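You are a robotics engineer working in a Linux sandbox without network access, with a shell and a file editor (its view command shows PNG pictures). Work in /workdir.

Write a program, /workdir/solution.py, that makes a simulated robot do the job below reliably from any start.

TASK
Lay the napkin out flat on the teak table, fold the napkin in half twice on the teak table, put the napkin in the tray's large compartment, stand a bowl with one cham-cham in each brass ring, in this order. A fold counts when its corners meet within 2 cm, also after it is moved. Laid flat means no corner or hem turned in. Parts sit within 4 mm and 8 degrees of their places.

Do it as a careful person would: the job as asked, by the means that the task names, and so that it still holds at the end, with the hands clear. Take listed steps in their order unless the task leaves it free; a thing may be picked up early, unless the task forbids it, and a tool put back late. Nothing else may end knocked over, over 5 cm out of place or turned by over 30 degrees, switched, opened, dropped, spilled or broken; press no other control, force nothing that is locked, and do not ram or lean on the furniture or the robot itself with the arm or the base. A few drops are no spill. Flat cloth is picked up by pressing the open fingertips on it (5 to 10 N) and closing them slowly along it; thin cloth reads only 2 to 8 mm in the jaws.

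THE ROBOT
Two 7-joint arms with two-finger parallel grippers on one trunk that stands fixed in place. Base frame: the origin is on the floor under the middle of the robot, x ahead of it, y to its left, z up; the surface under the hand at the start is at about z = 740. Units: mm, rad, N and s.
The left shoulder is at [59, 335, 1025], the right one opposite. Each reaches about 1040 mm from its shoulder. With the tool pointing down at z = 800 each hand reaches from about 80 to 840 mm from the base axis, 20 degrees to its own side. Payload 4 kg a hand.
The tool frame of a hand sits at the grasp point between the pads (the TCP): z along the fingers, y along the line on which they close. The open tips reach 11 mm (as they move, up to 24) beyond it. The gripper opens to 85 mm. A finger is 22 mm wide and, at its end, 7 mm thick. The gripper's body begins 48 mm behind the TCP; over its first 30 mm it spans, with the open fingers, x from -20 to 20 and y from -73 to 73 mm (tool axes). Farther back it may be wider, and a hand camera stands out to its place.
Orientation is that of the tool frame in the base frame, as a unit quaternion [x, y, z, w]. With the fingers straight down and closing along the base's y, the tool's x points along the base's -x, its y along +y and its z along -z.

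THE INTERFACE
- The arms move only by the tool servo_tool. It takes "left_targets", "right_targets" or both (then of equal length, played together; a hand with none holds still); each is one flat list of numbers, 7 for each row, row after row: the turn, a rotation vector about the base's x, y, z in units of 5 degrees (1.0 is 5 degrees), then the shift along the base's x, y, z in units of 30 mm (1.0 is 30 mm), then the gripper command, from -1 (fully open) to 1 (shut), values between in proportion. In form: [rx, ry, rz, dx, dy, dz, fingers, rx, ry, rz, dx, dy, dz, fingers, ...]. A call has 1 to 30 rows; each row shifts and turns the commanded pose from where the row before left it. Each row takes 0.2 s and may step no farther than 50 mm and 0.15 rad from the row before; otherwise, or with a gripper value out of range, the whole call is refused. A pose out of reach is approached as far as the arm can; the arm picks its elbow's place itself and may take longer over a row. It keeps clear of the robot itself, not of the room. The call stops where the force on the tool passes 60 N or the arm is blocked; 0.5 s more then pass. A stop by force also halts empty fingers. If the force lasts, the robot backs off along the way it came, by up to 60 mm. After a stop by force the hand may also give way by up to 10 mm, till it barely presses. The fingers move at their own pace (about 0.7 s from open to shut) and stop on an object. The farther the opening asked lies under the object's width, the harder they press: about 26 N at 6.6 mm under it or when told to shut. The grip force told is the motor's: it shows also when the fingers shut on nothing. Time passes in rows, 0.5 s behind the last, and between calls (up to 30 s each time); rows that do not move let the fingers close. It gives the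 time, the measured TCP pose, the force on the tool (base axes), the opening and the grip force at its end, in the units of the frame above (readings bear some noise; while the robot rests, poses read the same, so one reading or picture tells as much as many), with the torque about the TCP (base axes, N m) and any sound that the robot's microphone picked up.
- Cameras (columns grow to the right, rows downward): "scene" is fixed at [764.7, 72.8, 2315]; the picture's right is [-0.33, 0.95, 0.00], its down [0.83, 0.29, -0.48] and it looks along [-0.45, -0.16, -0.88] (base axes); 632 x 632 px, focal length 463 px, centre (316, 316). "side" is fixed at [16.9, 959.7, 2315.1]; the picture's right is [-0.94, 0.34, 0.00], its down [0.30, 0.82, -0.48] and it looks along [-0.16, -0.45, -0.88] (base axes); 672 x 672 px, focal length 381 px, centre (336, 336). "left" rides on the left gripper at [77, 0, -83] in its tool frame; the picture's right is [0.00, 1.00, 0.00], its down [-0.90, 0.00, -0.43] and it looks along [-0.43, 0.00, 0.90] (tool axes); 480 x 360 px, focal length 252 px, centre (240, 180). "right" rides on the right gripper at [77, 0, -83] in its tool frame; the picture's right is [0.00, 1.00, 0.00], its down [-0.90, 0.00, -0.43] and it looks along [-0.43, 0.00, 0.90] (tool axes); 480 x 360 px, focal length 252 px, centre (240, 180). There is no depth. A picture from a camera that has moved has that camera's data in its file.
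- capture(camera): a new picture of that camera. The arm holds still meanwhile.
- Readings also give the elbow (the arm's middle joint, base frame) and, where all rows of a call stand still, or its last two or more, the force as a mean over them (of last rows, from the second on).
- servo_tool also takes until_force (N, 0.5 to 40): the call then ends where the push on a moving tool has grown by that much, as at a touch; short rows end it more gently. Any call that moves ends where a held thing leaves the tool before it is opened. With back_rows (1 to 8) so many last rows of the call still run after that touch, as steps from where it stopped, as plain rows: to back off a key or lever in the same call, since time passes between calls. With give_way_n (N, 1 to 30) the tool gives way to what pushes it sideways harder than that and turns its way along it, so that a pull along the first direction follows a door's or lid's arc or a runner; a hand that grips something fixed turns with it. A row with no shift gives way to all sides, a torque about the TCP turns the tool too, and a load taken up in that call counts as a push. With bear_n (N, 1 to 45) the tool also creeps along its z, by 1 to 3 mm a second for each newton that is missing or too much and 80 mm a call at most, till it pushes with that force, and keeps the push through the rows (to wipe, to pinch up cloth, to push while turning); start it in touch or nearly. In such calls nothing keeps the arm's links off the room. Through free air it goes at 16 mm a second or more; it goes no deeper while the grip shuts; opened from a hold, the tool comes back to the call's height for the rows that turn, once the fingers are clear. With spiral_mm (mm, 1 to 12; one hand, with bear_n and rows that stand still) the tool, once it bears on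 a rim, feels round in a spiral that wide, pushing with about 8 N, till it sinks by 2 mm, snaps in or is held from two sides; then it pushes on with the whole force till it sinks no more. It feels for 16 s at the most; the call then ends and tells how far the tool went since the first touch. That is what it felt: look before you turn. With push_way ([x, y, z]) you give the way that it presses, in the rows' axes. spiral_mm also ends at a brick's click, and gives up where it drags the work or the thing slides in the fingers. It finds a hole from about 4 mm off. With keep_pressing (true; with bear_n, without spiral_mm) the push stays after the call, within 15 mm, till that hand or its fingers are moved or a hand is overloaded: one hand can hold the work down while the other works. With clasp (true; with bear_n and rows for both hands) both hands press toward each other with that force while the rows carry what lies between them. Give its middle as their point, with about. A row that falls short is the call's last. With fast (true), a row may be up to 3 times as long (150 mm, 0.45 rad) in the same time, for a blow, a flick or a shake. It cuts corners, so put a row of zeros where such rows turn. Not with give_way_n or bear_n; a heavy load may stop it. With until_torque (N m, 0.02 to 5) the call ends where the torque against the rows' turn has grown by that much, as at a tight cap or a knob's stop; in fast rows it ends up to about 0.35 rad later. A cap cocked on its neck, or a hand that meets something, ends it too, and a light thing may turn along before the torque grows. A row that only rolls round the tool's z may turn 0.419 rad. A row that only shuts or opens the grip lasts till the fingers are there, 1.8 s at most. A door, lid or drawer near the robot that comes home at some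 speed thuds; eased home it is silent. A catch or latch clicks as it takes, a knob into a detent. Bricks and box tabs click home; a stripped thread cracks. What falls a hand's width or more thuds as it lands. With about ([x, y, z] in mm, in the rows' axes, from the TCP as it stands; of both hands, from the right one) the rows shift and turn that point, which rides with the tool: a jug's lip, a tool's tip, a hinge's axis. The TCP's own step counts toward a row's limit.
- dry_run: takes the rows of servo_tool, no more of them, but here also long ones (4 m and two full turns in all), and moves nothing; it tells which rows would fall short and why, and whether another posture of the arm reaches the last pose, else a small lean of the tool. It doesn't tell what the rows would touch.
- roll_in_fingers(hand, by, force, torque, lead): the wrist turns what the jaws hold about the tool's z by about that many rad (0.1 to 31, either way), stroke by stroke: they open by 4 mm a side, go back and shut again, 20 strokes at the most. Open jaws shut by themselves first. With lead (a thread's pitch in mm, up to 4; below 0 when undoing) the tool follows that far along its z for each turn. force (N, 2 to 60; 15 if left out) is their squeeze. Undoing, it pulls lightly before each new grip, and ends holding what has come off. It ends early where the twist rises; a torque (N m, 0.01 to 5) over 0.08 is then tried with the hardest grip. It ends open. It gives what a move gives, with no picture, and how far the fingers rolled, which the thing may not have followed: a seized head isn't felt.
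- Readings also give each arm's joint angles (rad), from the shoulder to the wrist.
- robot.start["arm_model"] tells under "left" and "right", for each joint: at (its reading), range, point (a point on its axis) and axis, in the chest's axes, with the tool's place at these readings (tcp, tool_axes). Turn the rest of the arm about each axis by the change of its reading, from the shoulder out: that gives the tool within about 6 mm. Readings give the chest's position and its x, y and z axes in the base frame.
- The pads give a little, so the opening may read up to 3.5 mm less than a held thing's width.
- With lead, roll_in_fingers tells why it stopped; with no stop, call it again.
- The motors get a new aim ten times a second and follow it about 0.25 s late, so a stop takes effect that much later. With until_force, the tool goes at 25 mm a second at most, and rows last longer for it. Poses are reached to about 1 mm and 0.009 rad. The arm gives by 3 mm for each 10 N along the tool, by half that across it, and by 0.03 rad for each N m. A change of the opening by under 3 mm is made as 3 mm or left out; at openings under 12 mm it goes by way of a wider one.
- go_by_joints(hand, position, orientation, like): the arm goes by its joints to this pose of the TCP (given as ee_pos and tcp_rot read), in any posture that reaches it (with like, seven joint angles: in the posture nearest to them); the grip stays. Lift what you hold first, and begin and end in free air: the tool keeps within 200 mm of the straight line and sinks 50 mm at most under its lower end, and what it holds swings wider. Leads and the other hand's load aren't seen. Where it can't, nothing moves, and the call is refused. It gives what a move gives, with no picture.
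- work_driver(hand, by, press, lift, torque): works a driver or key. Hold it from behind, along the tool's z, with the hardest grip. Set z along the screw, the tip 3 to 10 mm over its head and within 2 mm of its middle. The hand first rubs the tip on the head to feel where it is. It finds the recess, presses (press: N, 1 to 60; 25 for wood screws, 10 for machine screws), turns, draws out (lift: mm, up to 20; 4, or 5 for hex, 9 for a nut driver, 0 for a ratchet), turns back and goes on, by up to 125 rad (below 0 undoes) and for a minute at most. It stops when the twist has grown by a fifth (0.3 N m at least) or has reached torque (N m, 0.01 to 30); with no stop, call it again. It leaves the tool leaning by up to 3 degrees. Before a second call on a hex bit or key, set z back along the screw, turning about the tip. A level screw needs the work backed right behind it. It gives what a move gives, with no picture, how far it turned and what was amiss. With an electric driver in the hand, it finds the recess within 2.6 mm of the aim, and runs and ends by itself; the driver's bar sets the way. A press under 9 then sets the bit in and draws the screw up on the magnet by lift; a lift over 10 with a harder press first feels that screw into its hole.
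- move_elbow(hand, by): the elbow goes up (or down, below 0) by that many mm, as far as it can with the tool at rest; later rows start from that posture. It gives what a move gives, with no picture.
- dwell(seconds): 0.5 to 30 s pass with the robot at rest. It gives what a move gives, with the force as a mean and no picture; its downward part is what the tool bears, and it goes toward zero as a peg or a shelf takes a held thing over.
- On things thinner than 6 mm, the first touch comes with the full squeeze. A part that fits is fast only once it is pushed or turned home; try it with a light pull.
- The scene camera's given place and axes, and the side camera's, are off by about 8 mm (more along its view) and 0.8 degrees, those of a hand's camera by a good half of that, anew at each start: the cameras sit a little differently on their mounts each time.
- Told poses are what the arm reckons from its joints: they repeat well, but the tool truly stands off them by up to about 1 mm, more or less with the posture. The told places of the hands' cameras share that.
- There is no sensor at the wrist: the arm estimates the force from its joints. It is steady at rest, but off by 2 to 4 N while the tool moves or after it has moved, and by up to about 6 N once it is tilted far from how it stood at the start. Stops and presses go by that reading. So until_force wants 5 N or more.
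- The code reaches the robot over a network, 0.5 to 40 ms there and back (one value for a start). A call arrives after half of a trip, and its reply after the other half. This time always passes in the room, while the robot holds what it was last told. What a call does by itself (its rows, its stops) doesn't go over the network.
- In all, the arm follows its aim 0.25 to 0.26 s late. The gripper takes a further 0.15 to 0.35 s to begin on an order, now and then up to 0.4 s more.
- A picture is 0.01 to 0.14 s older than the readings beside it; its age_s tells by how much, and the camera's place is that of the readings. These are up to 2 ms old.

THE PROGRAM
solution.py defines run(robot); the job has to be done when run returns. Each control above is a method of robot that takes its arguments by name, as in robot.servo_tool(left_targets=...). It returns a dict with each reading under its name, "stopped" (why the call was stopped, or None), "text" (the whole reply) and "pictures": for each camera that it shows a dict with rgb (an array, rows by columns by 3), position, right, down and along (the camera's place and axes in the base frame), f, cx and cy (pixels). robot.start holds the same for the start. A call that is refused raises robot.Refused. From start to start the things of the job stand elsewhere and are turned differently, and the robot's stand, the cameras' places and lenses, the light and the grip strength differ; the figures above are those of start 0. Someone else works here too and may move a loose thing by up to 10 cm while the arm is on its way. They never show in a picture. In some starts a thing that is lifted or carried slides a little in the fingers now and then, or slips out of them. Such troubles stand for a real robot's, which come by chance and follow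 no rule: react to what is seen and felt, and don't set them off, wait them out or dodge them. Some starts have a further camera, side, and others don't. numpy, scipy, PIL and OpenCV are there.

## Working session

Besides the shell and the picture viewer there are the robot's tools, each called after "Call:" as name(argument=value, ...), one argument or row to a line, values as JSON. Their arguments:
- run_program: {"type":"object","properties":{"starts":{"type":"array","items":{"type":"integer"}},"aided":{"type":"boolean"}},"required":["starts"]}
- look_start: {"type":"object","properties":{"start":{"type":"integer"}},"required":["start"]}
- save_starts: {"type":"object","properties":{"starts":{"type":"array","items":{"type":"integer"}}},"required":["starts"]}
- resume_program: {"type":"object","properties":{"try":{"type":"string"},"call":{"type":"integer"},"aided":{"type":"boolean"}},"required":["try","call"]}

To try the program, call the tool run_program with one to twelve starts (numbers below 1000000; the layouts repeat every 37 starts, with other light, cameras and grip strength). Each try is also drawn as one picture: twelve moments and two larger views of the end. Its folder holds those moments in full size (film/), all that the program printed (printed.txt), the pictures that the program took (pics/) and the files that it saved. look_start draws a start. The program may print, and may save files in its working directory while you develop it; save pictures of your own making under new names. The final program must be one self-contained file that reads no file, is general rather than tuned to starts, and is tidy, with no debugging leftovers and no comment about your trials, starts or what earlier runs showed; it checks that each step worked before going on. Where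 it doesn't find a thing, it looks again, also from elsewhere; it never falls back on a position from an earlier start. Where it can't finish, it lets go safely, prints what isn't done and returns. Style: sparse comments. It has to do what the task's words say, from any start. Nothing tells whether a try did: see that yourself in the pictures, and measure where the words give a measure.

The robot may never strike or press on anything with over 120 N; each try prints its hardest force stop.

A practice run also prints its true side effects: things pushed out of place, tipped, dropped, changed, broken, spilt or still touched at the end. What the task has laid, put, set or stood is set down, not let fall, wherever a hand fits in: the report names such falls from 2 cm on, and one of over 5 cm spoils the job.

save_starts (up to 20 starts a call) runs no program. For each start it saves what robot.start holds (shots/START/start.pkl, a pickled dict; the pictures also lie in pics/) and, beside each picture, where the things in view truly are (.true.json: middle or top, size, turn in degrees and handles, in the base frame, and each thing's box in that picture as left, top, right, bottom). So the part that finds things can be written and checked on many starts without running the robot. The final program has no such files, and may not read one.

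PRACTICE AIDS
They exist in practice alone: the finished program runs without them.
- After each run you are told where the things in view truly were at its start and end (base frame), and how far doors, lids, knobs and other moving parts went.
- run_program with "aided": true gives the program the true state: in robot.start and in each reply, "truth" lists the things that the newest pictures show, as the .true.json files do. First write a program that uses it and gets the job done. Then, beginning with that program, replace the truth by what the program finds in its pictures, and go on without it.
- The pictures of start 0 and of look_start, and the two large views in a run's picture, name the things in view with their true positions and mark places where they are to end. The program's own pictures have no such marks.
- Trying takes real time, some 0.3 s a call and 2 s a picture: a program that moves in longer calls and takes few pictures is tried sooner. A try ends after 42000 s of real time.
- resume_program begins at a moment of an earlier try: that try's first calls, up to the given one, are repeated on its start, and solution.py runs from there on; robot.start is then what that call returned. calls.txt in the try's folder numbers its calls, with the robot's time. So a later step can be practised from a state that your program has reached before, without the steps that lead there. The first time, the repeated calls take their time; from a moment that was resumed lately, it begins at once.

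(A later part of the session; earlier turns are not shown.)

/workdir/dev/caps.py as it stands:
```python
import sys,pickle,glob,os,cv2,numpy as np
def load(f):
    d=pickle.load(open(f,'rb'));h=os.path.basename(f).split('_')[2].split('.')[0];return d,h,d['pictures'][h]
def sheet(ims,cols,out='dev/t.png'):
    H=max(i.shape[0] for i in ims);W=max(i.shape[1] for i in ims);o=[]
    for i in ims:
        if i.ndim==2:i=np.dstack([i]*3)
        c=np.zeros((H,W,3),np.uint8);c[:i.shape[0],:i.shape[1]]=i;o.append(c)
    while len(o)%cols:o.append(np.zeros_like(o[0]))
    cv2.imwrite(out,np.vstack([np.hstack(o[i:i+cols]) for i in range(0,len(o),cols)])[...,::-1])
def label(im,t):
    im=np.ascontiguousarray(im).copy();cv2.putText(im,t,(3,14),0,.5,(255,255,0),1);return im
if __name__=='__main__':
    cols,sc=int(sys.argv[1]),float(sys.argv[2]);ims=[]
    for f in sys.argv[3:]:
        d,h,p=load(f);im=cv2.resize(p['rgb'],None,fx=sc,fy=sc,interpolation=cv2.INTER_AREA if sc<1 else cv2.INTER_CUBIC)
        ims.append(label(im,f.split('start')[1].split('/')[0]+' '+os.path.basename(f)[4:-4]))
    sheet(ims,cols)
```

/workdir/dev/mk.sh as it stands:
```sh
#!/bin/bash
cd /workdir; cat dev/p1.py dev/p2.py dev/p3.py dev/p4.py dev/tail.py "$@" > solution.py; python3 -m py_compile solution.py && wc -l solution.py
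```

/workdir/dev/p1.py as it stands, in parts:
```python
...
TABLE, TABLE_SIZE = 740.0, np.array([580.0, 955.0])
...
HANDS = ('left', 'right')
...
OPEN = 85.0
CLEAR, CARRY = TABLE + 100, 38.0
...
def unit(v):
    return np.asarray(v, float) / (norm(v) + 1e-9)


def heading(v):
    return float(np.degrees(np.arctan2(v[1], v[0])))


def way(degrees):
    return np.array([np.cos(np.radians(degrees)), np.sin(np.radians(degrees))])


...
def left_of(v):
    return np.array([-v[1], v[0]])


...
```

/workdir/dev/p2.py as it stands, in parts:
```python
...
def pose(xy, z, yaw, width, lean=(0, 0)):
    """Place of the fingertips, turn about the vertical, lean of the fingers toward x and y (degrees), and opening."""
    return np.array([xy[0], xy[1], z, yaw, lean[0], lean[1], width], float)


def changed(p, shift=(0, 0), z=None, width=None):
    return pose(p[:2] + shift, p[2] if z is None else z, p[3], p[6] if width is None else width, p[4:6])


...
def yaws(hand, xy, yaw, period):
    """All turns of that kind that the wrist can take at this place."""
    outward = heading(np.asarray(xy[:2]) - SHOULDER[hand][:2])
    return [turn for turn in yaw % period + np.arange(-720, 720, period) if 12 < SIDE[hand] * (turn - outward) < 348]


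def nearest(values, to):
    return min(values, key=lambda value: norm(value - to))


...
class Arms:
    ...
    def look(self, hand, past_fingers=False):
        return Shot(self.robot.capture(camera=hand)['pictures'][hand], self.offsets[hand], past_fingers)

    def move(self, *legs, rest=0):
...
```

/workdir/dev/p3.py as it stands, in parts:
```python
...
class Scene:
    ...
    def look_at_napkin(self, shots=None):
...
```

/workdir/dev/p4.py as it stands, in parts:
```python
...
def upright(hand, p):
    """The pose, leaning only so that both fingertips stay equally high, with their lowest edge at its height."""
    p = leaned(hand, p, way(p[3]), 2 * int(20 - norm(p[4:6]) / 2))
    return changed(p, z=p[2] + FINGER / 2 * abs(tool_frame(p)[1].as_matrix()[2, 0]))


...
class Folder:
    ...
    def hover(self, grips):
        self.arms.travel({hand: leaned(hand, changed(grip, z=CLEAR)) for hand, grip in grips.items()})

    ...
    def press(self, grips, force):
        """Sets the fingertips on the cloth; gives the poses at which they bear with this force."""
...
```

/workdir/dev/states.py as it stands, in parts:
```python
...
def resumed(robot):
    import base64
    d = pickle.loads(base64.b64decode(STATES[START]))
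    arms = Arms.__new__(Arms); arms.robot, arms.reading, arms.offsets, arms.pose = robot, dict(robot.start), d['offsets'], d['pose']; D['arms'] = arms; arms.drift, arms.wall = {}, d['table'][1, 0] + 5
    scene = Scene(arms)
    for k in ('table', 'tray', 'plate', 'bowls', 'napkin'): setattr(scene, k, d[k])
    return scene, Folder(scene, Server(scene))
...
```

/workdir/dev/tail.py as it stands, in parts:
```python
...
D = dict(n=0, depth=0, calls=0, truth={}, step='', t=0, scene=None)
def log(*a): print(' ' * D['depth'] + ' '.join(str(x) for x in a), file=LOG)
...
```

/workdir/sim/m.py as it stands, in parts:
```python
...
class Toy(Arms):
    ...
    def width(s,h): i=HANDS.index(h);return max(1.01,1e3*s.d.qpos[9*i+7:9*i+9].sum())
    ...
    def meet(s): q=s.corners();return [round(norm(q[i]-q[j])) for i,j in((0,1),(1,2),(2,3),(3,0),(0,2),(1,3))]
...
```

```bash
cd /workdir; cat sim/w.py | sed -n 1,400p | tail -n 120; cat sim/e.py; nproc; uptime; cat dev/x15.py
```

```text
def one(pitch=42,roll=0,turn=0,unpitch=0,inset=24,hanging=None,brush=80,shear=6,ahead=-90,stay=0,lean=22,low=13):
    strip(arms,f,shear=shear);nr,fr,fl,nl=Seen(arms).quadrangle();o=way(0);h='right';Y=150
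    v=arms.v;v[...,1]+=Y;arms.set(v);spot=arms.v[8,8,:2]+inset*o
    g=pose(spot,CLOTH+4,-180,PINCH,lean*o);f.pinch({h:g});n=way(ahead)
    H=hanging or 150+40*min(1,pitch/35);a=way(ahead+turn)
    def at(xy,z,r=0,up=0,w=0): return {h:pose(xy,CLOTH+z+4,-180,w,(lean-pitch+up*unpitch)*o-r*roll*n)}
    xy=spot+60*o;arms.move(dict(at(xy,H+28),step=20),{'rows':4});end=xy+(.85*H+15+brush)*a
    curve=((0.85,H-20,0),(0.62,.72*H,.3),(0.42,.54*H,.55),(0.26,.33*H,.8),(0.15,.15*H,1))
    arms.move(at(xy,H+14),*(dict(at(end-(l*H+15)*a,z,r,r),step=22) for l,z,r in curve),dict(at(end-15*a,low,1,1),step=14),dict(at(end,low,1,1),step=9));arms.snap('laid')
    arms.move(dict(at(end+12*a,low,1,1,24),rows=2),{},dict(at(end+43*a,low+1,1,1,24),step=12),at(end+43*a,60,1,1,24))
def hang(pitch=42,inset=24,shear=6,lean=22,H=215):
    strip(arms,f,shear=shear);o=way(0);h='right'
    v=arms.v;v[...,1]+=150;arms.set(v);spot=arms.v[8,8,:2]+inset*o
    f.pinch({h:pose(spot,CLOTH+4,-180,PINCH,lean*o)})
    top=pose(spot+60*o,CLOTH+H,-180,0,(lean-pitch)*o);arms.move({h:top,'step':20},{'rows':6});arms.snap('hang')
    return top
def rep(top):
    v=arms.v-top[:3];print('  ridge top',v[16,8],v[14,8],'bot',v[0,8],v[2,8],'M',v[8,0],v[8,16],'K',*[v[c] for c in CORN],flush=True)
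def frame(p): return p[:3],tool_frame(p)[1]
def two(pitch=30,inset=24,shear=6,lean=22,H=205,along=108,deep=26,flean=-10,droop=0,brush=90,hanging=140,low=13,side=0,roll=0,tip=30,pull=0,adv=12):
    top=hang(pitch,inset,shear,lean,H);o=way(0);c,s=np.cos(np.radians(pitch+droop)),np.sin(np.radians(pitch+droop))
    r,u=np.array([c,0,-s]),np.array([s,0,c])
    tip0=top[:3]+along*r+(19-deep)*u+(0,side,0);far=pose(tip0,tip0[2],180,OPEN,(flean-pitch-droop)*o);fz=tool_frame(far)[1].apply([0,0,1])
    up=far.copy();up[:3]-=70*fz;arms.put({'left':up});arms.feel('left',1)
    pre=far.copy();pre[:3]-=adv*fz;arms.move({'left':pre,'step':25});arms.move({'left':changed(pre,width=45),'rows':2});arms.snap('open');arms.move({'left':changed(far,width=6.5),'rows':6},{});arms.snap('grip')
    v=arms.v.reshape(-1,3);loc=tool_frame(far)[1].inv().apply(v-far[:3]);ids=np.flatnonzero((abs(loc[:,0])<17)&(abs(loc[:,1])<8)&(loc[:,2]<8)&(loc[:,2]>-44))[:24]
    print('  tips',loc[1*N+8],loc[15*N+8])
    arms.pin('left',ids,v[ids]);arms.feel('left',0);arms.pose['left']=changed(far,width=0)
    n=way(-90)
    def at(xy,z,a=0,w=0,rr=0):
        c,s=np.cos(np.radians(a)),np.sin(np.radians(a));t=np.array([*xy,CLOTH+z+4]);q=t+(along+pull*(a==0))*np.array([c,0,-s])+(19-deep)*np.array([s,0,c])
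        return {'right':pose(t,t[2],-180,w,(lean+droop-a)*o-rr*roll*n),'left':pose(q,max(q[2],CLOTH+4),180,w,(flean-a)*o-rr*roll*n)}
    xy=top[:2];arms.move(*(at(xy,H-4,a) for a in np.linspace(pitch+droop,0,5)[1:]),{'rows':3});arms.snap('level')
    L=hanging;end=xy+(.85*L+15+brush)*n
    curve=((0.85,L-20,0),(0.62,.72*L,.3),(0.42,.54*L,.55),(0.26,.33*L,.8),(0.15,.15*L,1))
    arms.move(at(xy,L+14),*(dict(at(end-(l*L+15)*n,z,rr=k),step=22) for l,z,k in curve),dict(at(end-15*n,low,rr=1),step=14),dict(at(end,low,rr=1),step=9));arms.snap('laid')
    print('  laid',arms.meet())
    arms.move(dict(at(end+12*n,low,0,24,1),rows=2),{},dict(at(end+(12+tip)*n,low+1,0,24,1),step=12),at(end+(12+tip)*n,60,0,24,1))
CURVE=((0.85,.85),(0.62,.72),(0.42,.54),(0.26,.33),(0.15,.15))
def laydown(at,xy,n,L,brush,low,tip=30,w=24):
    end=xy+(.85*L+15+brush)*n
    arms.move(at(xy,L+14),*(dict(at(end-(l*L+15)*n,z*L),step=22) for l,z in CURVE),dict(at(end-15*n,low),step=14),dict(at(end,low),step=9));arms.snap('laid')
    arms.laid=max(arms.meet())
    arms.move(dict(at(end+12*n,low,w),rows=2),{},dict(at(end+(12+tip)*n,low+1,w),step=12),at(end+(12+tip)*n,60,w))
def book(sl=135,sr=58,gap=14,dz=0,way_=1,brush=100,low=13,L=140,ahead=-90,tilt=0):
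    v=arms.v;v[...,1]+=150;arms.set(v);C=arms.v[8,8,:2].copy()
    f.pinch({'left':pose(C+(0,sl),CLOTH,270,PINCH),'right':pose(C-(0,sr),CLOTH,-90,PINCH)})
    def at(xy,z,w=0,k=1):
        a=90*k*way_;o={}
        for h,s_,y0 in(('left',sl,270),('right',sr,-90)):
            sg=SIDE[h];d=way(sg*(90-a));o[h]=pose(xy+(s_-.5*gap*k)*d+k*gap/2*np.array([0,sg]),CLOTH+z+dz*k*(sg*way(ahead)[1]<0),y0-sg*a,w)
        return o
    arms.move(dict(at(C,L+30,k=0),step=20),{'rows':2});arms.snap('hang')
    arms.move(*(dict(at(C,L+30,k=k),step=20) for k in np.linspace(0,1,7)[1:]),{'rows':3});arms.snap('level')
    laydown(at,C,way(ahead),L,brush,low)
def wings(pitch=30,inset=24,shear=6,lean=22,H=205,s=80,deep=22,off=15,brush=100,low=13,L=140,ahead=-90,skew=0,adv=0):
    top=hang(pitch,inset,shear,lean,H);o=way(0);c,sn=np.cos(np.radians(pitch)),np.sin(np.radians(pitch))
    r,u=np.array([c,0,-sn]),np.array([sn,0,c]);C=top[:3]-inset*r+19*u
    tip0=C-s*u+deep*r;far=pose(tip0,tip0[2],0,OPEN,(90-pitch-off)*o);fz=tool_frame(far)[1].apply([0,0,1])
    up=far.copy();up[:3]-=70*fz;arms.put({'left':up});arms.feel('left',1)
    arms.move({'left':far,'step':25});arms.snap('open');arms.move({'left':changed(far,width=6.5),'rows':7},{});arms.snap('grip')
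    v=arms.v.reshape(-1,3);loc=tool_frame(far)[1].inv().apply(v-far[:3]);ids=np.flatnonzero((abs(loc[:,0])<19)&(abs(loc[:,1])<8)&(loc[:,2]<10)&(loc[:,2]>-44))[:24]
    print('  tips',*[(divmod(int(j),N),loc[j].round().astype(int).tolist()) for j in ids if j//N==8])
    arms.pin('left',ids,v[ids]);arms.feel('left',0);arms.pose['left']=changed(far,width=0)
    arms.move({'right':changed(top,width=40),'rows':2},{'right':changed(top,(30,0),top[2]+70,40)});arms.put({'right':aside('right')})
    def at(xy,z,w=0): return {'left':pose(xy,CLOTH+z+4,0,w,(skew-off)*o)}
    arms.move(dict(at(tip0[:2],L+45),step=15),{'rows':4});arms.snap('level')
    laydown(at,tip0[:2],way(ahead),L,brush,low)
def w1(pitch=25,pitch1=62,inset=24,shear=6,lean=28,H=205,s=120,deep=22,off=22,brush=90,low=13,L=175,ahead=-90,drop=0,tip=30,roll=0):
    top=hang(pitch,inset,shear,lean,H);o=way(0);n=way(ahead)
    def both(xy,z,p,w=(0,0),k=0):
        c,sn=np.cos(np.radians(p)),np.sin(np.radians(p));r,u=np.array([c,0,-sn]),np.array([sn,0,c]);t=np.array([*xy,CLOTH+z]);q=t+(deep-inset)*r+(19-s)*u
        return {'right':rolled(pose(t,t[2],-180,w[0],(lean-p)*o),k*roll,n),'left':rolled(pose(q,q[2],0,w[1],(90-p-off)*o),k*roll,n)}
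    far=both(top[:2],H,pitch,(0,OPEN))['left'];fz=tool_frame(far)[1].apply([0,0,1])
    up=far.copy();up[:3]-=70*fz;arms.put({'left':up});arms.feel('left',1)
    arms.move({'left':far,'step':25});arms.snap('open');arms.move({'left':changed(far,width=6.5),'rows':7},{});arms.snap('grip')
    v=arms.v.reshape(-1,3);loc=tool_frame(far)[1].inv().apply(v-far[:3]);ids=np.flatnonzero((abs(loc[:,0])<19)&(abs(loc[:,1])<8)&(loc[:,2]<10)&(loc[:,2]>-44))[:24]
    if os.environ.get('V'): print('  tips',*[(divmod(int(j),N),loc[j].round().astype(int).tolist()) for j in ids if j//N==8])
    arms.pin('left',ids,v[ids]);arms.feel('left',0);arms.pose['left']=changed(far,width=0)
    xy=top[:2];arms.move(*(both(xy,H,p) for p in np.linspace(pitch,pitch1,4)[1:]),{'rows':3});arms.snap('level')
    L=H-(arms.v[...,2].min()-CLOTH);dz=H+CLOTH-arms.pose['left'][2];l=L-dz;end=xy+(.85*l+15+brush)*n
    arms.move(both(xy,L+14,pitch1),*(dict(both(end-(k*l+15)*n,dz+z*l,pitch1,k=min(1,1.25-z/.7)*(z<.85)),step=22) for k,z in CURVE),dict(both(end-15*n,dz+low,pitch1,k=1),step=14));arms.snap('laid')
    arms.laid=max(arms.meet());fin=both(end,dz+low,pitch1,(0,24),1);m=fin['left']
    arms.move(dict(fin,rows=2),{},{'right':changed(fin['right'],(tip-12)*n,CLOTH+low+.6*dz),'left':changed(m,tip*n),'step':12})
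    c=changed(fin['right'],(.55*dz+5)*n,CLOTH+low+4)
    arms.move({'right':c,'left':changed(m,tip*n+(-30,0),CLOTH+60),'step':12},{'right':changed(c,12*n,width=24),'rows':2},{},{'right':changed(c,43*n,width=24),'step':12},{'right':changed(c,43*n,CLOTH+60,24)})
def st(up=14):
    strip(arms,f,up=up,shear=0);arms.wait(1);print(arms.v[5:12,4,::2]-(arms.v[0,4,0],740),np.ptp(arms.v[...,0]))
def f1():
    arms.wait(.1);f.fold_first(Seen(arms));arms.wait(.5);K=arms.corners()
    print('  z',arms.v[6:11,::4,2].T.round().astype(int).__sub__(740).tolist(),'d',K[0]-K[3],K[1]-K[2],'w',np.ptp(arms.v[...,0]).round(),flush=True)
def rolled(p,a,n):
    R=Rotation.from_rotvec(np.radians(a)*np.array([-n[1],n[0],0]))*tool_frame(p)[1];fz=R.apply([0,0,1]);q=pose(p,p[2],0,p[6],np.degrees(np.arccos(-fz[2]))*unit(fz[:2]))
    q[3]=p[3]+wrapped(np.degrees((R*tool_frame(q)[1].inv()).as_rotvec()@-fz)-p[3]);return q
def bad(i):
    R=pickle.load(open('/workdir/sim/bad.pkl','rb'));arms.set(R[i][1][-1][1]);arms.wait(.3);arms.snap('before');arms.laid=max(arms.meet())
    K=arms.corners()[:,:2];C=arms.v[8,8,:2];u=unit(K.mean(0)-C);t=(K-C)@left_of(u);u=unit(u+left_of(u)*(t.max()+t.min())/2/215);return K,C,u
def vblock(i,d=22,extra=2,z=740.1):
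    K,C,u=bad(i);R=((K-C)@u).mean();t=(K-C)@left_of(u);W=min(120,2*d+np.ptp(t)+16)
    p=pose(C+(R-d+11)*u,z,heading(u),min(W,99));arms.put({'left':changed(p,z=790)});arms.move({'left':p,'step':15},{'left':changed(p,width=2*d-extra),'rows':7},{});arms.snap('shut');print('  shut',max(arms.meet()))
    arms.move({'left':p,'rows':2},{'left':changed(p,z=790)})
def jaws(i,d=45,extra=3,z=740.1,pin=0):
    K,C,u=bad(i);R=((K-C)@u).mean();t=(K-C)@left_of(u);n=left_of(u)
    def at(half,z): return {h:pose(C+(R-d)*u+sg*half*n+7*way(heading(u)+45*sg),z,heading(u)+45*sg+90,0) for h,sg in SIDE.items()}
    half=d+np.ptp(t)/2+10;arms.put(at(half,790));arms.move(dict(at(half,z),step=15),dict(at(d-extra,z),step=5),{});arms.snap('shut');print('  shut',max(arms.meet()))
    arms.move(at(half,z),at(half,790))
# e.py 'func(args)' ... : runs each in the toy (2 at a time); W= world args; draws V snapshots of each
exec(open('/workdir/sim/m.py').read());exec(open('/workdir/sim/w.py').read())
import multiprocessing as mp
def job(e):
    global arms,f
    e,_,w=e.partition('|');k=eval(f'dict({w})');t=time.time();arms,f=world(**k);exec(e,globals());arms.wait(.2);arms.snap()
    print(e,w,'laid',getattr(arms,'laid',''),'->',max(arms.meet()),arms.meet(),'top',int(arms.v[...,2].max()),f'{time.time()-t:.0f}s',flush=True)
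    return e+' '+w,arms.snaps
if __name__=='__main__':
    with mp.Pool(2,maxtasksperchild=1) as P: R=P.map(job,sys.argv[1:],1)
    pickle.dump(R,open('/workdir/sim/last%s.pkl'%os.environ.get('O',''),'wb'))
    arms,f=world();draw(arms,[(e[e.find('(')+1:][:34],)+s[-1][1:] for e,s in R],views=((180,90),),half=135,cols=min(8,len(R)))
2
 08:38:12 up 1 day,  8:18,  0 users,  load average: 0.00, 0.00, 0.00
def truth(robot, what, origin=(0, 0, 0)):
    rep = robot.r.capture(camera='scene'); D['calls'] += 1
    t = [t for t in rep.get('truth', []) if t['name'] == 'napkin']
    if t: log('RESULT', what, (np.array(t[0]['own_corners']) - origin).round().astype(int).tolist(), [D['arms'].width(h) for h in HANDS])
def trial(robot):
    global TRIES
    TRIES = 1
    _a, _s = Folder.attempt, Folder.stretch
    def attempt(s, step, cloth):
        D['acts'] = D.get('acts', 0) + 1
        if D['acts'] > 6 and step.__name__ == 'open_up': raise Trouble('enough')
        return _a(s, step, cloth)
    def stretch(s, half, xy, height):
        r = _s(s, half, xy, height); truth(robot, 'hang', (*xy, CLOTH + height)); return r
    Folder.attempt, Folder.stretch = attempt, stretch
    _run(robot)
```

```bash
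cd /workdir; cat dev/states.py | cut -c1-300 | head; cat dev/emb.py; cat dev/rt.py; python3 dev/rt.py 'runs/058*'
```

```text
STATES = {522: 'gASVTAMAAAAAAAB9lCiMB29mZnNldHOUfZQojARsZWZ0lIwWbnVtcHkuX2NvcmUubXVsdGlhcnJheZSMDF9yZWNvbnN0cnVjdJSTlIwFbnVtcHmUjAduZGFycmF5lJOUSwCFlEMBYpSHlFKUKEsBSwOFlGgHjAVkdHlwZZSTlIwCZjiUiYiHlFKUKEsDjAE8lE5OTkr/////Sv////9LAHSUYolDGCqgMgv9Aea/bxzZPDt0GMCwi2IJXJ/QP5R0lGJoBIwGc2NhbGFylJOUaBNDCBGq
def resumed(robot):
    import base64
    d = pickle.loads(base64.b64decode(STATES[START]))
    arms = Arms.__new__(Arms); arms.robot, arms.reading, arms.offsets, arms.pose = robot, dict(robot.start), d['offsets'], d['pose']; D['arms'] = arms; arms.drift, arms.wall = {}, d['table'][1, 0] + 5
    scene = Scene(arms)
    for k in ('table', 'tray', 'plate', 'bowls', 'napkin'): setattr(scene, k, d[k])
    return scene, Folder(scene, Server(scene))
def side_pose(hand, at, direction, distance=300, lean=60):
    d = way(direction); p = pose((0, 0), 0, nearest([direction + 180 + k * 360 for k in (-1, 0, 1)], 180 * SIDE[hand]), OPEN, lean * d)
# usage: emb.py state.pkl... -> dev/states.py  (states as literals, keyed by (start, call))
import sys,pickle,base64,re
out={}
for f in sys.argv[1:]:
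    s=int(f.split('start')[1].split('/')[0]);out[s]=base64.b64encode(open(f,'rb').read()).decode()
open('/workdir/dev/states.py','w').write('STATES = '+repr(out)+'''
def resumed(robot):
    import base64
    d = pickle.loads(base64.b64decode(STATES[START]))
    arms = Arms.__new__(Arms); arms.robot, arms.reading, arms.offsets, arms.pose = robot, dict(robot.start), d['offsets'], d['pose']; D['arms'] = arms; arms.drift, arms.wall = {}, d['table'][1, 0] + 5
    scene = Scene(arms)
    for k in ('table', 'tray', 'plate', 'bowls', 'napkin'): setattr(scene, k, d[k])
    return scene, Folder(scene, Server(scene))
def side_pose(hand, at, direction, distance=300, lean=60):
    d = way(direction); p = pose((0, 0), 0, nearest([direction + 180 + k * 360 for k in (-1, 0, 1)], 180 * SIDE[hand]), OPEN, lean * d)
    tcp, turn = tool_frame(p)
    p[:3] = at - turn.apply(CAMERA_AT + distance * np.array([-0.174, 0, 0.985])) - tcp
    return p
''')
import sys,glob,pickle,numpy as np,cv2,re
np.set_printoptions(precision=0,suppress=True,linewidth=200)
for r in sorted(sum([glob.glob(g) for g in sys.argv[1:]],[])):
    for f in sorted(glob.glob(r+'/cloth_*.pkl')):
        d=pickle.load(open(f,'rb'))
        if not d['truth']: continue
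        K=np.array(d['truth'][0]['own_corners']); o=d['outline']
        mx=max(np.linalg.norm(a-b) for a in K for b in K)
        if re.search('first',d['after']):
            print(r[5:],d['after'][:11],'d01',K[0]-K[1],'d32',K[3]-K[2],'d03',K[0]-K[3],'d12',K[1]-K[2]) if 0 else None
            pr=sorted([(np.linalg.norm(K[i]-K[j]),i,j) for i in range(4) for j in range(i)])[:2]
            print(r[5:],'first',*[f'{i}-{j} {K[i]-K[j]}' for _,i,j in pr])
        if re.search('second|stow|squ',d['after']):
            m=K.mean(0)[:2]; C=o[np.argmax(np.linalg.norm(o-m,axis=1))]; u=(m-C)/np.linalg.norm(m-C); v=np.array([-u[1],u[0]])
            od=np.argsort(K[:,2])
            print(r[5:],d['after'][:14],'max %.0f'%mx,'order',od,'rad',(K[od,:2]-C)@u,'tan',(K[od,:2]-m)@v,'z',K[od,2]-740)
058_start557 first 2-1 [ 8. -3.  0.] 3-0 [15. -3.  0.]
058_start557 fold_second max 44 order [0 1 2 3] rad [202. 201. 183. 208.] tan [ 20.  18. -14. -24.] z [1. 1. 1. 1.]
058_start557 stow max 50 order [3 2 1 0] rad [212. 206. 210. 210.] tan [-37.  13.  12.  12.] z [5. 6. 7. 8.]
058_start558 first 3-0 [-5.  1.  0.] 2-1 [-2.  8. -1.]
058_start558 fold_second max 39 order [0 2 3 1] rad [206. 218. 211. 203.] tan [-23.  14.   7.   3.] z [1. 1. 1. 3.]
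058_start562 first 3-0 [-5.  6.  0.] 2-1 [-4. 13. -1.]
058_start562 fold_second max 41 order [0 2 3 1] rad [206. 222. 210. 208.] tan [-12.  14.  19. -22.] z [1. 1. 1. 3.]
058_start564 first 1-0 [2. 6. 3.] 3-2 [-5. -5. -4.]
058_start564 fold_second max 24 order [0 1 3 2] rad [208. 193. 206. 216.] tan [ 3. -2.  8. -9.] z [1. 1. 3. 5.]
058_start564 stow max 39 order [0 1 3 2] rad [212. 200. 210. 212.] tan [  9.   4.  13. -26.] z [ 5.  5.  6. 10.]
058_start566 first 3-0 [-8.  5. -1.] 2-1 [-3. 10. -2.]
058_start566 fold_second max 29 order [0 2 3 1] rad [203. 224. 205. 215.] tan [-14.   6.   8.  -1.] z [1. 1. 1. 5.]
058_start566 stow max 32 order [0 3 1 2] rad [206. 207. 208. 223.] tan [ -9.  13. -14.  11.] z [ 5.  6. 10. 22.]
058_start567 first 3-2 [-7. -7.  0.] 1-0 [ 4. 11.  0.]
058_start567 fold_second max 24 order [0 1 2 3] rad [208. 195. 215. 204.] tan [ 4. -6. -9. 12.] z [1. 1. 1. 1.]
058_start567 stow max 23 order [2 1 0 3] rad [216. 203. 209. 201.] tan [-9.  3. -1.  8.] z [ 6.  7.  9. 10.]
058_start580 first 1-0 [-3. -4.  0.] 3-2 [8. 4. 3.]
058_start580 fold_second max 31 order [3 2 1 0] rad [192. 209. 213. 211.] tan [-14.   9.   9.  -5.] z [1. 1. 2. 2.]
058_start580 stow max 42 order [0 2 3 1] rad [213. 217. 215. 220.] tan [-30.  12.   8.  11.] z [5. 5. 5. 6.]
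058_start582 first 3-0 [-3.  9.  0.] 2-1 [-5. 12. -1.]
058_start582 fold_second max 66 order [0 2 3 1] rad [195. 222. 158. 213.] tan [  3.   0.  10. -13.] z [1. 1. 2. 3.]
058_start582 stow max 64 order [0 2 1 3] rad [201. 226. 207. 164.] tan [  4.   5. -26.  17.] z [5. 5. 6. 6.]
058_start584 first 2-1 [-2.  7. -2.] 3-0 [-4.  7.  0.]
058_start584 fold_second max 16 order [0 2 3 1] rad [205. 216. 205. 211.] tan [-6.  5.  3. -3.] z [1. 1. 1. 5.]
058_start584 stow max 9 order [0 3 2 1] rad [214. 212. 221. 216.] tan [-3.  3.  2. -2.] z [5. 5. 6. 9.]
058_start585 first 2-1 [-1.  9. -2.] 3-0 [-10.   2.   0.]
058_start585 fold_second max 22 order [0 2 3 1] rad [206. 216. 205. 210.] tan [-6.  1. 13. -8.] z [1. 1. 1. 4.]
058_start585 stow max 19 order [0 2 3 1] rad [216. 223. 213. 216.] tan [-5. -1. 12. -6.] z [ 5.  5.  5. 10.]
```

```bash
cd /workdir; python3 dev/f2.py 6 300 'second|stow' 'runs/058*'; cat dev/f2.py
```

```text
import sys,glob,pickle,cv2,numpy as np
sys.path.insert(0,'/workdir/dev')
from caps import sheet,label
# f2.py cols size what runs... : crops round the napkin after the step named what (regex)
import re
cols,size,what=int(sys.argv[1]),int(sys.argv[2]),sys.argv[3];ims=[]
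for r in sorted(sum([glob.glob(a) for a in sys.argv[4:]],[])):
    for f in sorted(glob.glob(r+'/cloth_*.pkl')):
        d=pickle.load(open(f,'rb'))
        if not re.search(what,d['after']): continue
        im=d['rgb'].astype('f');im=np.ascontiguousarray((255*np.clip(im/np.percentile(im,99),0,1)**.9).astype('u1'))
        lo,hi=d['outline'].min(0),d['outline'].max(0);c=(lo+hi)/2-d['origin'];h=max(135,(hi-lo).max()/2+12);k=size/(2*h)
        im=cv2.warpAffine(im,np.array([[k,0,size/2-k*c[1]],[0,k,size/2-k*c[0]]]),(size,size),flags=cv2.INTER_CUBIC)
        px=lambda p:tuple(int(round(v)) for v in ((np.array(p[:2])-d['origin']-c)*k+size/2)[::-1])
        m=''
        if d['truth']:
            q=np.array(d['truth'][0]['own_corners'])
            for i,p in enumerate(q): cv2.circle(im,px(p),3,[(255,0,0),(0,200,0),(0,0,255),(255,0,255)][i],-1)
            m=' %d'%max(np.linalg.norm(a-b) for a in q for b in q)
        ims.append(label(im,f.split('/')[1].replace('_start','/')+' '+d['after'][-12:]+m))
sheet(ims,cols)
```

View /workdir/dev/t.png

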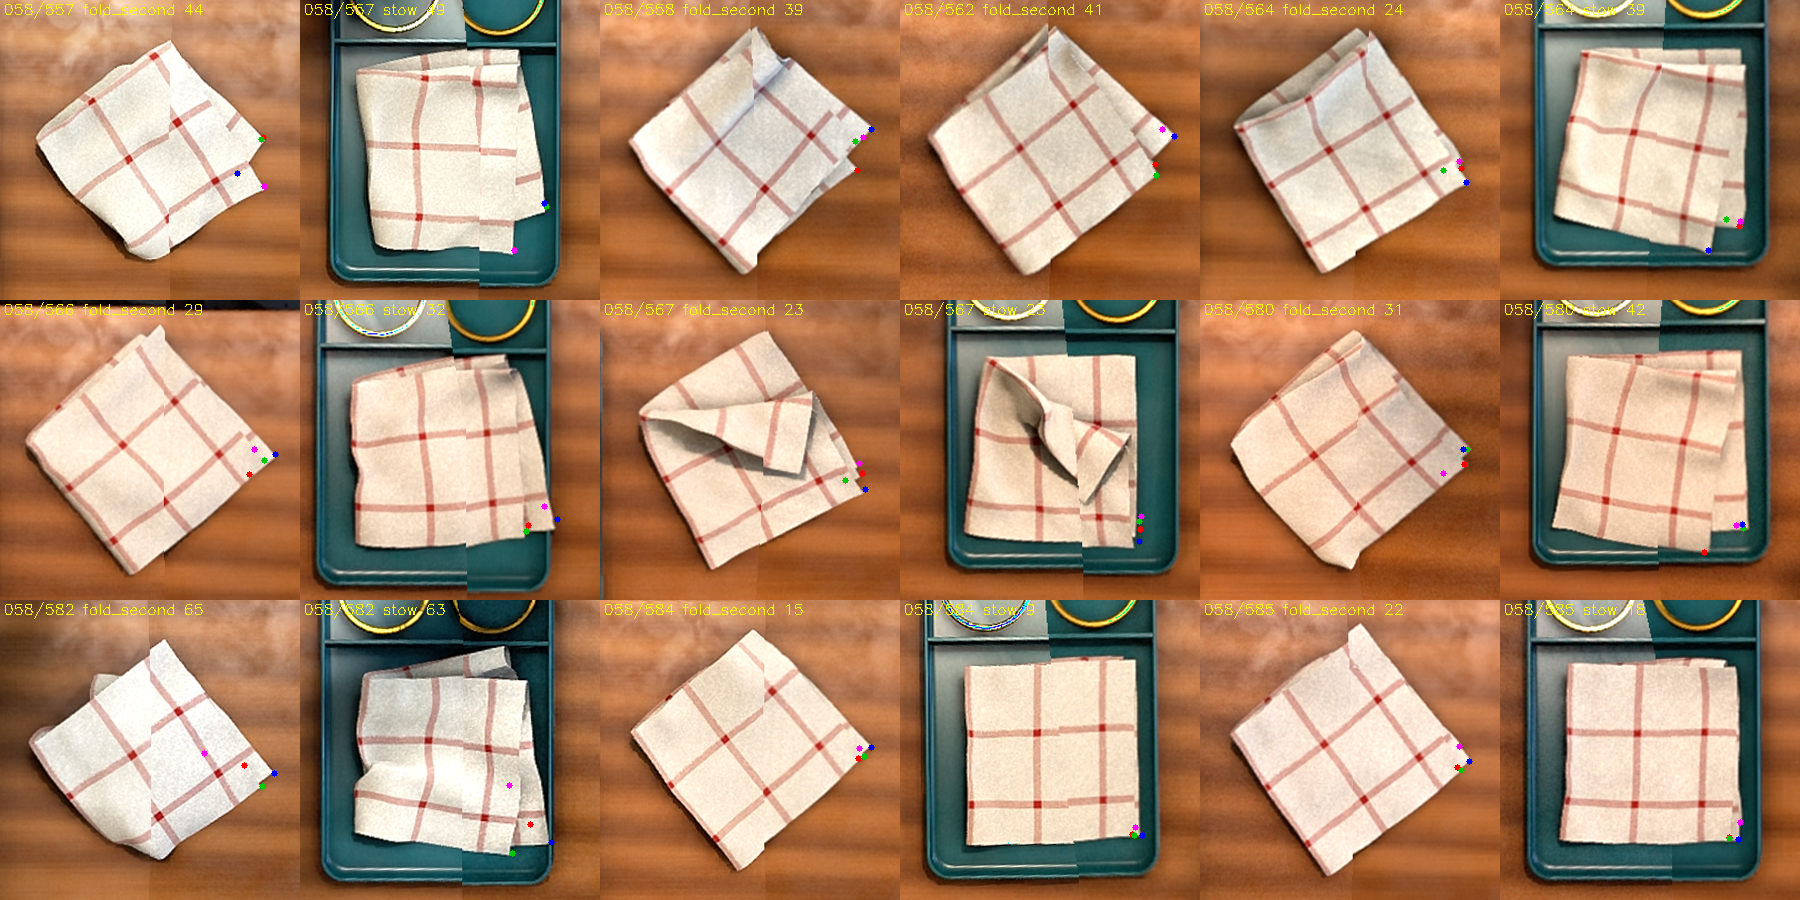

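```bash
cd /workdir; for r in runs/058_start{557,558,562,564,566,580,582,584,585,556,561,567}; do echo $r $(ls $r | grep state_ | tr '\n' ' ') $(tail -1 $r/log.txt); done; grep -n -A22 '> fold_second' runs/058_start562/log.txt | cut -c1-170; tail -n +1 runs/058_start562/calls.txt | sed -n '60,90p' | cut -c1-100
```

```text
runs/058_start557 state_102_spread.pkl state_125_fold_first.pkl state_143_fold_second.pkl state_157_stow.pkl state_169_serve.pkl state_17_spread.pkl state_35_spread.pkl state_57_spread.pkl state_78_spread.pkl real 3407
runs/058_start558 state_18_spread.pkl state_39_fold_first.pkl state_54_fold_second.pkl state_68_serve.pkl real 1704
runs/058_start562 state_31_spread.pkl state_52_fold_first.pkl state_67_fold_second.pkl state_84_serve.pkl real 1732
runs/058_start564 state_100_serve.pkl state_15_spread.pkl state_34_spread.pkl state_53_fold_first.pkl state_68_fold_second.pkl state_85_stow.pkl real 2203
runs/058_start566 state_119_serve.pkl state_14_spread.pkl state_35_fold_first.pkl state_50_fold_second.pkl state_67_stow.pkl state_82_serve.pkl real 2020
runs/058_start580 state_103_fold_first.pkl state_118_fold_second.pkl state_132_stow.pkl state_147_serve.pkl state_14_spread.pkl state_38_spread.pkl state_62_spread.pkl state_81_spread.pkl real 3271
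runs/058_start582 state_15_spread.pkl state_36_fold_first.pkl state_51_fold_second.pkl state_65_stow.pkl state_77_serve.pkl state_97_serve.pkl real 1860
runs/058_start584 state_14_spread.pkl state_36_fold_first.pkl state_51_fold_second.pkl state_68_stow.pkl state_83_serve.pkl real 1978
runs/058_start585 state_22_spread.pkl state_43_fold_first.pkl state_58_fold_second.pkl state_72_stow.pkl state_87_serve.pkl real 1968
runs/058_start556 state_103_serve.pkl state_207_serve.pkl state_225_serve.pkl state_243_serve.pkl state_25_spread.pkl state_261_serve.pkl state_279_serve.pkl state_297_serve.pkl state_315_serve.pkl state_44_spread.pkl state_64_spread.pkl state_85_spread.pkl real 2690
runs/058_start561 state_117_serve.pkl state_14_spread.pkl state_163_serve.pkl state_35_spread.pkl state_56_spread.pkl state_77_spread.pkl state_96_spread.pkl real 2540
runs/058_start567 state_113_stow.pkl state_128_serve.pkl state_22_spread.pkl state_44_spread.pkl state_63_spread.pkl state_84_fold_first.pkl state_99_fold_second.pkl real 2754
97:> fold_second
98- #68 servo 126.0 l [ 300.5  620.  1040.9] F[-2.   0.6  0.3] w85.2/0.0 r [341.1  -7.5 859.9] F[0.5 0.5 0.1] w45.6/0.0  
99- > centred right [ 349.1   -7.5  745.5 -175.9   21.9    1.6   46. ]
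100-  #69 cap_017_right_centred.pkl
101- = [ 348.9   -4.3  745.5 -175.9   21.9    1.6   46. ]
102- > pinch {'right': array([ 348.9,   -4.3,  745.5, -175.9,   21.9,    1.6,   46. ])}
103-  #70 servo 127.4 r [340.8  -5.4 790.7] F[0.3 0.5 1. ] w45.6/0.1  
104-  #71 servo 128.9 r [340.6  -4.4 765.1] F[-0.5  0.3  5. ] w45.9/0.1  
105-  #72 servo 138.0 r [340.3  -3.4 767. ] F[0.1 1.1 5.6] w6.9/4.8  
106-  #73 servo 139.1 r [340.3  -3.4 767. ] F[0.3 1.  5.7] w6.9/4.8  
107-  #74 servo 140.2 r [340.3  -3.4 767. ] F[0.2 1.1 5.6] w6.9/5.0  
108-  #75 servo 141.3 r [340.3  -3.4 767. ] F[0.1 1.  5.6] w6.9/4.8  
109-  #76 servo 142.7 r [339.8  -4.8 772.9] F[ 0.7  1.8 -1.4] w2.4/31.6  
110-  #77 servo 143.6 r [339.9  -4.8 790.1] F[-0.8 -0.4 -1. ] w2.4/31.9  
111- #78 servo 150.2 r [407.9   8.2 905. ] F[ 0.3  1.1 -1.3] w2.4/32.0  
112- #79 servo 153.3 r [ 407.6 -124.1  781.6] F[-0.1  1.7 -2.4] w2.4/31.6  
113- #80 servo 155.7 r [ 408.1 -167.7  828.4] F[-0.3  0.3 -2.3] w24.3/0.0  
114-> look_at_napkin
115- #81 servo 156.4 l [ 300.5  620.1 1041. ] F[-0.4  1.7  0.9] w85.2/0.0 r [ 408.2 -167.1  863. ] F[ 0.5 -0.1 -2. ] w24.3/0.1  
116- #82 servo 160.3 l [400.3 111.2 984.3] F[0.9 3.2 0. ] w85.2/0.1 r [ 400.3 -201.3  985.3] F[-0.9  0.9 -1. ] w85.2/0.1  
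117- #83 cap_018_left_look_at_napkin.pkl
118- #84 cap_019_right_look_at_napkin.pkl
119-= cloth [394.5 -46.9] area 0.294 True flat False rect [167.7 186.5] quad [[386, -162], [514, -66], [394, 81], [279, -44]] [([281, -47], 0.81, 0.16), ([379, -159], 0.9
60 108.1 s servo_tool
61 114.7 s servo_tool
62 117.0 s servo_tool
63 119.3 s servo_tool
64 120.1 s servo_tool
65 121.6 s servo_tool
66 121.6 s capture
67 121.6 s capture
68 126.0 s servo_tool
69 126.0 s capture
70 127.4 s servo_tool
71 128.9 s servo_tool
72 138.0 s servo_tool
73 139.1 s servo_tool
74 140.2 s servo_tool
75 141.3 s servo_tool
76 142.7 s servo_tool
77 143.6 s servo_tool
78 150.2 s servo_tool
79 153.3 s servo_tool
80 155.7 s servo_tool
81 156.4 s servo_tool
82 160.3 s servo_tool
83 160.3 s capture
84 160.3 s capture
85 163.2 s servo_tool
86 163.3 s capture
87 163.3 s capture
88 165.8 s servo_tool
89 165.8 s capture
90 165.8 s capture
```

```bash
cd /workdir; python3 dev/emb.py runs/058_start562/state_84_serve.pkl runs/058_start564/state_85_stow.pkl runs/058_start558/state_68_serve.pkl runs/058_start566/state_67_stow.pkl
cat > dev/xc.py <<'E'
def truth(robot, what, C=None):
    rep = robot.r.capture(camera='scene'); D['calls'] += 1
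    t = [t for t in rep.get('truth', []) if t['name'] == 'napkin']
    if not t: return
    K = np.array(t[0]['own_corners']); m = K.mean(0)[:2]; C = D.get('C', m - (0, 210)) if C is None else C; u = unit(m - C)
    s = f"RESULT {what} max {max(meet(K))} rad {((K[:, :2] - C) @ u).round()} tan {((K[:, :2] - m) @ left_of(u)).round()} z {(K[:, 2] - 740).round()} K {m.round()} w {[D['arms'].width(h) for h in HANDS]}"
    log(s); print(s)
    return K
def diagonal(cloth, u):
    o = cloth.outline
    for _ in range(3):
        C = o[np.argmin(o @ u)]; r = (o - C) @ u; tip = o[r > r.max() - 55]
        ns = np.array([way(heading(u) + 45), way(heading(u) - 45)])
        u = unit(np.linalg.solve(ns, (tip @ ns.T).max(0)) - C)
    return C, u, r.max()
def vblock(f, robot, hand, tip, u, d, shut, force=3, W=OPEN, keep=False):
    arms = f.arms; spot = tip + (11 - d) * u
    yaw = nearest(yaws(hand, spot, heading(u), 180), arms.pose[hand][3])
    g = upright(hand, pose(spot, TABLE, yaw, W))
    if arms.pose[hand][2] > CLEAR - 1: f.hover({hand: g})
    p = f.press({hand: g}, force)[hand]
    arms.move(*({hand: changed(p, width=w)} for w in np.linspace(W, shut, 2 + int((W - shut) / 6))), rest=2)
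    truth(robot, f'  shut d{d} to {shut}'); arms.look(hand)
    if keep: return p
    arms.move({hand: changed(p, z=p[2] + 1.5, width=W), 'rows': 5}, {hand: changed(p, z=p[2] + 30), 'step': 15})
    truth(robot, 'open')
E
cat > dev/x16.py <<'E'
def trial(robot):
    scene, f = resumed(robot); arms = f.arms
    cloth = scene.look_at_napkin(); C, u, R = diagonal(cloth, way(90)); D['C'] = C; log(C, u, R)
    truth(robot, 'before')
    tip = C + (R - 6) * u; hand = 'right'
    vblock(f, robot, hand, tip, u, 20, 38)
    vblock(f, robot, hand, tip, u, 30, 50)
    vblock(f, robot, hand, tip, u, 34, 40)
    D['last'] = 'squ'; cloth = scene.look_at_napkin()
    p = vblock(f, robot, hand, tip, u, 30, 0, keep=True)
    arms.move({hand: changed(p, z=p[2] + 40), 'step': 10}, rest=2); truth(robot, 'lifted'); arms.look('left')
    arms.move({hand: changed(p, z=p[2] + 4), 'step': 10}, {hand: changed(p, z=p[2] + 4, width=60), 'rows': 5}, {hand: changed(p, z=p[2] + 40, width=60)}); truth(robot, 'released')
    D['last'] = 'squ grip'; cloth = scene.look_at_napkin()
E
dev/mk.sh dev/states.py dev/xc.py dev/x16.py
```

```text
1486 solution.py
```

Call:
resume_program(
  try="058_start562",
  call=84,
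  aided=true,
)

```text
start 562: the program ran to its end; ended at 240 s after 45 calls; force stops 0; side effects: none; picture: runs/059_start562/film.png
truly, at the start (base frame, mm): napkin middle [377.0, -29.0, 766.0], its own corners [[459.0, -96.0, 741.0], [426.0, 4.0, 741.0], [397.0, 89.0, 746.0], [271.0, -101.0, 741.0]], 27% lying open; teak table top [483.0, 8.0, 740.0], turned 90.0 degrees; tray's large compartment top [434.0, -300.0, 744.0], turned 90.0 degrees; steel katori bowl middle [255.0, 422.0, 754.0], turned -137.0 degrees; coconut cham-cham middle [427.0, 290.0, 755.0], turned 157.0 degrees; steel katori bowl middle [242.0, 170.0, 754.0], turned 152.0 degrees; coconut cham-cham middle [405.0, 239.0, 755.0], turned 157.0 degrees; sweets plate middle [416.0, 265.0, 748.0], turned 67.0 degrees; chrome bezel middle [515.0, 572.0, 743.0], turned -90.0 degrees; stove knob middle [605.0, 575.0, 751.0], turned -55.0 degrees; teal tray middle [383.0, -300.0, 749.0], turned -90.0 degrees; large brass crown middle [405.0, 605.0, 747.0], turned -90.0 degrees; blue spill dish middle [552.0, 700.0, 747.0], turned -90.0 degrees
truly, at the end (base frame, mm): napkin middle [388.0, -44.0, 744.0], its own corners [[393.0, 50.0, 746.0], [391.0, 57.0, 754.0], [383.0, 67.0, 748.0], [371.0, 57.0, 741.0]], 26% lying open; teak table top [483.0, 8.0, 740.0], turned 90.0 degrees; tray's large compartment top [434.0, -300.0, 744.0], turned 90.0 degrees; steel katori bowl middle [255.0, 422.0, 754.0], turned -137.0 degrees; coconut cham-cham middle [427.0, 290.0, 755.0], turned 157.0 degrees; steel katori bowl middle [348.0, 385.0, 754.0], turned 153.0 degrees; coconut cham-cham middle [405.0, 239.0, 755.0], turned 157.0 degrees; teal tray middle [383.0,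 -300.0, 749.0], turned -90.0 degrees; sweets plate middle [416.0, 265.0, 748.0], turned 67.0 degrees
RESULT before max 41 rad [206. 208. 221. 210.] tan [-12. -22.  14.  19.] z [1. 3. 1. 1.] K [396.  56.] w [85.2, 85.2]
RESULT   shut d20 to 38 max 25 rad [204. 203. 220. 205.] tan [-9. -7.  8.  9.] z [ 1.  3. 10.  1.] K [394.  52.] w [85.2, 37.2]
RESULT open max 32 rad [205. 208. 221. 210.] tan [-12. -15.  10.  17.] z [1. 3. 6. 3.] K [396.  56.] w [85.2, 85.2]
RESULT   shut d30 to 50 max 26 rad [203. 205. 219. 206.] tan [-9. -8. 10.  7.] z [ 1. 14. 11.  1.] K [392.  53.] w [85.2, 50.1]
RESULT open max 29 rad [205. 208. 221. 210.] tan [-13. -11.   9.  15.] z [1. 4. 7. 3.] K [393.  56.] w [85.2, 85.2]
RESULT   shut d34 to 40 max 24 rad [203. 203. 214. 199.] tan [-3. -5.  3.  5.] z [ 1. 23. 10.  2.] K [395.  50.] w [85.2, 39.9]
RESULT open max 26 rad [205. 208. 220. 208.] tan [-12. -10.   7.  14.] z [1. 5. 6. 2.] K [390.  55.] w [85.2, 85.2]
RESULT   shut d30 to 0 max 24 rad [196. 200. 213. 196.] tan [-0. -0.  0.  1.] z [ 8. 27. 13.  3.] K [393.  46.] w [85.2, 2.7]
RESULT lifted max 24 rad [205. 212. 222. 212.] tan [-9. -7.  2. 13.] z [ 6. 14.  7.  1.] K [384.  58.] w [85.2, 85.2]
RESULT released max 24 rad [205. 212. 222. 212.] tan [-9. -7.  2. 13.] z [ 6. 14.  8.  1.] K [384.  58.] w [85.2, 60.0]
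```

```bash
cd /workdir
cat dev/caps.py; ls runs/059_start562; tail -1 runs/059_start562/log.txt
```

```text
import sys,pickle,glob,os,cv2,numpy as np
def load(f):
    d=pickle.load(open(f,'rb'));h=os.path.basename(f).split('_')[2].split('.')[0];return d,h,d['pictures'][h]
def sheet(ims,cols,out='dev/t.png'):
    H=max(i.shape[0] for i in ims);W=max(i.shape[1] for i in ims);o=[]
    for i in ims:
        if i.ndim==2:i=np.dstack([i]*3)
        c=np.zeros((H,W,3),np.uint8);c[:i.shape[0],:i.shape[1]]=i;o.append(c)
    while len(o)%cols:o.append(np.zeros_like(o[0]))
    cv2.imwrite(out,np.vstack([np.hstack(o[i:i+cols]) for i in range(0,len(o),cols)])[...,::-1])
def label(im,t):
    im=np.ascontiguousarray(im).copy();cv2.putText(im,t,(3,14),0,.5,(255,255,0),1);return im
if __name__=='__main__':
    cols,sc=int(sys.argv[1]),float(sys.argv[2]);ims=[]
    for f in sys.argv[3:]:
        d,h,p=load(f);im=cv2.resize(p['rgb'],None,fx=sc,fy=sc,interpolation=cv2.INTER_AREA if sc<1 else cv2.INTER_CUBIC)
        ims.append(label(im,f.split('start')[1].split('/')[0]+' '+os.path.basename(f)[4:-4]))
    sheet(ims,cols)
calls.txt
cap_000_left_look_at_napkin.pkl
cap_001_right_look_at_napkin.pkl
cap_002_right_.pkl
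cap_003_right_.pkl
cap_004_right_.pkl
cap_005_left_look_at_napkin.pkl
cap_006_right_look_at_napkin.pkl
cap_007_right_.pkl
cap_008_left_.pkl
cap_009_left_look_at_napkin.pkl
cap_010_right_look_at_napkin.pkl
cloth_01.pkl
cloth_02.pkl
cloth_03.pkl
film
film.png
log.txt
pics
printed.txt
solution.py
real 486
```

```bash
cd /workdir; python3 dev/caps.py 4 0.9 runs/059_start562/cap_00{0,2,3,4,5,7,9}*.pkl runs/059_start562/cap_010*.pkl; grep servo runs/059_start562/log.txt | cut -c1-130 | head -20
```

```text
 #1 servo 161.3 l [395.5 109.6 984.5] F[-1.7  2.3 -0.8] w85.2/0.0 r [ 393.9 -202.7  985.2] F[2.  0.3 0.1] w85.2/0.1  
#5 servo 166.2 l [ 300.6  618.6 1042.1] F[0.2 2.7 0.7] w85.2/0.1 r [393.4  50.4 851.5] F[-0.4  0.4 -0.3] w85.2/0.0  
#6 servo 167.5 r [392.7  50.5 778.4] F[ 1.  -1.1 -0.1] w85.2/0.0  
#7 servo 169.0 r [392.4  50.5 751. ] F[-0.6  0.   2.2] w85.2/0.1  
#8 servo 176.9 r [392.5  50.  763. ] F[0.1 0.3 0.7] w37.2/0.9  
#11 servo 178.8 r [392.5  50.  780.7] F[ 1.  -0.9 -1. ] w85.2/0.0  
#13 servo 180.0 r [392.1  40.8 778.5] F[-0.4  1.2  0.3] w85.2/0.1  
#14 servo 181.5 r [391.9  40.  751. ] F[-0.3  0.   0.6] w85.2/0.2  
#15 servo 183.8 r [391.9  41.1 760.9] F[-0.3  1.9  1.6] w50.1/1.6  
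#18 servo 185.8 r [392.1  40.5 779.9] F[-0.3 -1.1 -1. ] w85.2/0.0  
#20 servo 186.9 r [391.5  36.4 778.2] F[-0.5  0.5  0.5] w85.2/0.1  
#21 servo 188.4 r [392.   35.8 750.8] F[-0.6 -0.9  1.8] w85.2/0.5  
#22 servo 191.6 r [392.5  36.2 762.4] F[ 0.4 -0.8  0.8] w39.9/0.7  
#25 servo 193.6 r [392.1  35.9 780.6] F[ 0.1  0.3 -0.9] w85.2/0.0  
 #27 servo 195.3 l [ 300.   620.4 1041.4] F[-1.2  0.6 -0.5] w85.2/0.2 r [392.4  36.6 851.6] F[ 0.7 -0.7 -1.1] w85.2/0.1  
 #28 servo 199.0 l [393.6 109.7 983.8] F[-0.3  1.7 -1.6] w85.2/0.1 r [ 395.8 -203.9  985.5] F[-0.4  0.  -0.2] w85.2/0.0  
#31 servo 203.3 l [ 300.3  620.5 1041.5] F[-1.8  1.5  0.2] w85.2/0.0 r [391.   40.9 850.8] F[1.4 0.4 0.7] w85.2/0.0  
#32 servo 204.6 r [392.1  40.4 778.6] F[ 0.3 -0.4  0.1] w85.2/0.0  
#33 servo 206.1 r [391.7  40.5 750.7] F[0.4 0.2 1.9] w85.2/0.1  
#34 servo 231.1 r [392.4  40.7 764.3] F[1.5 1.4 2.5] w2.7/31.8  
```

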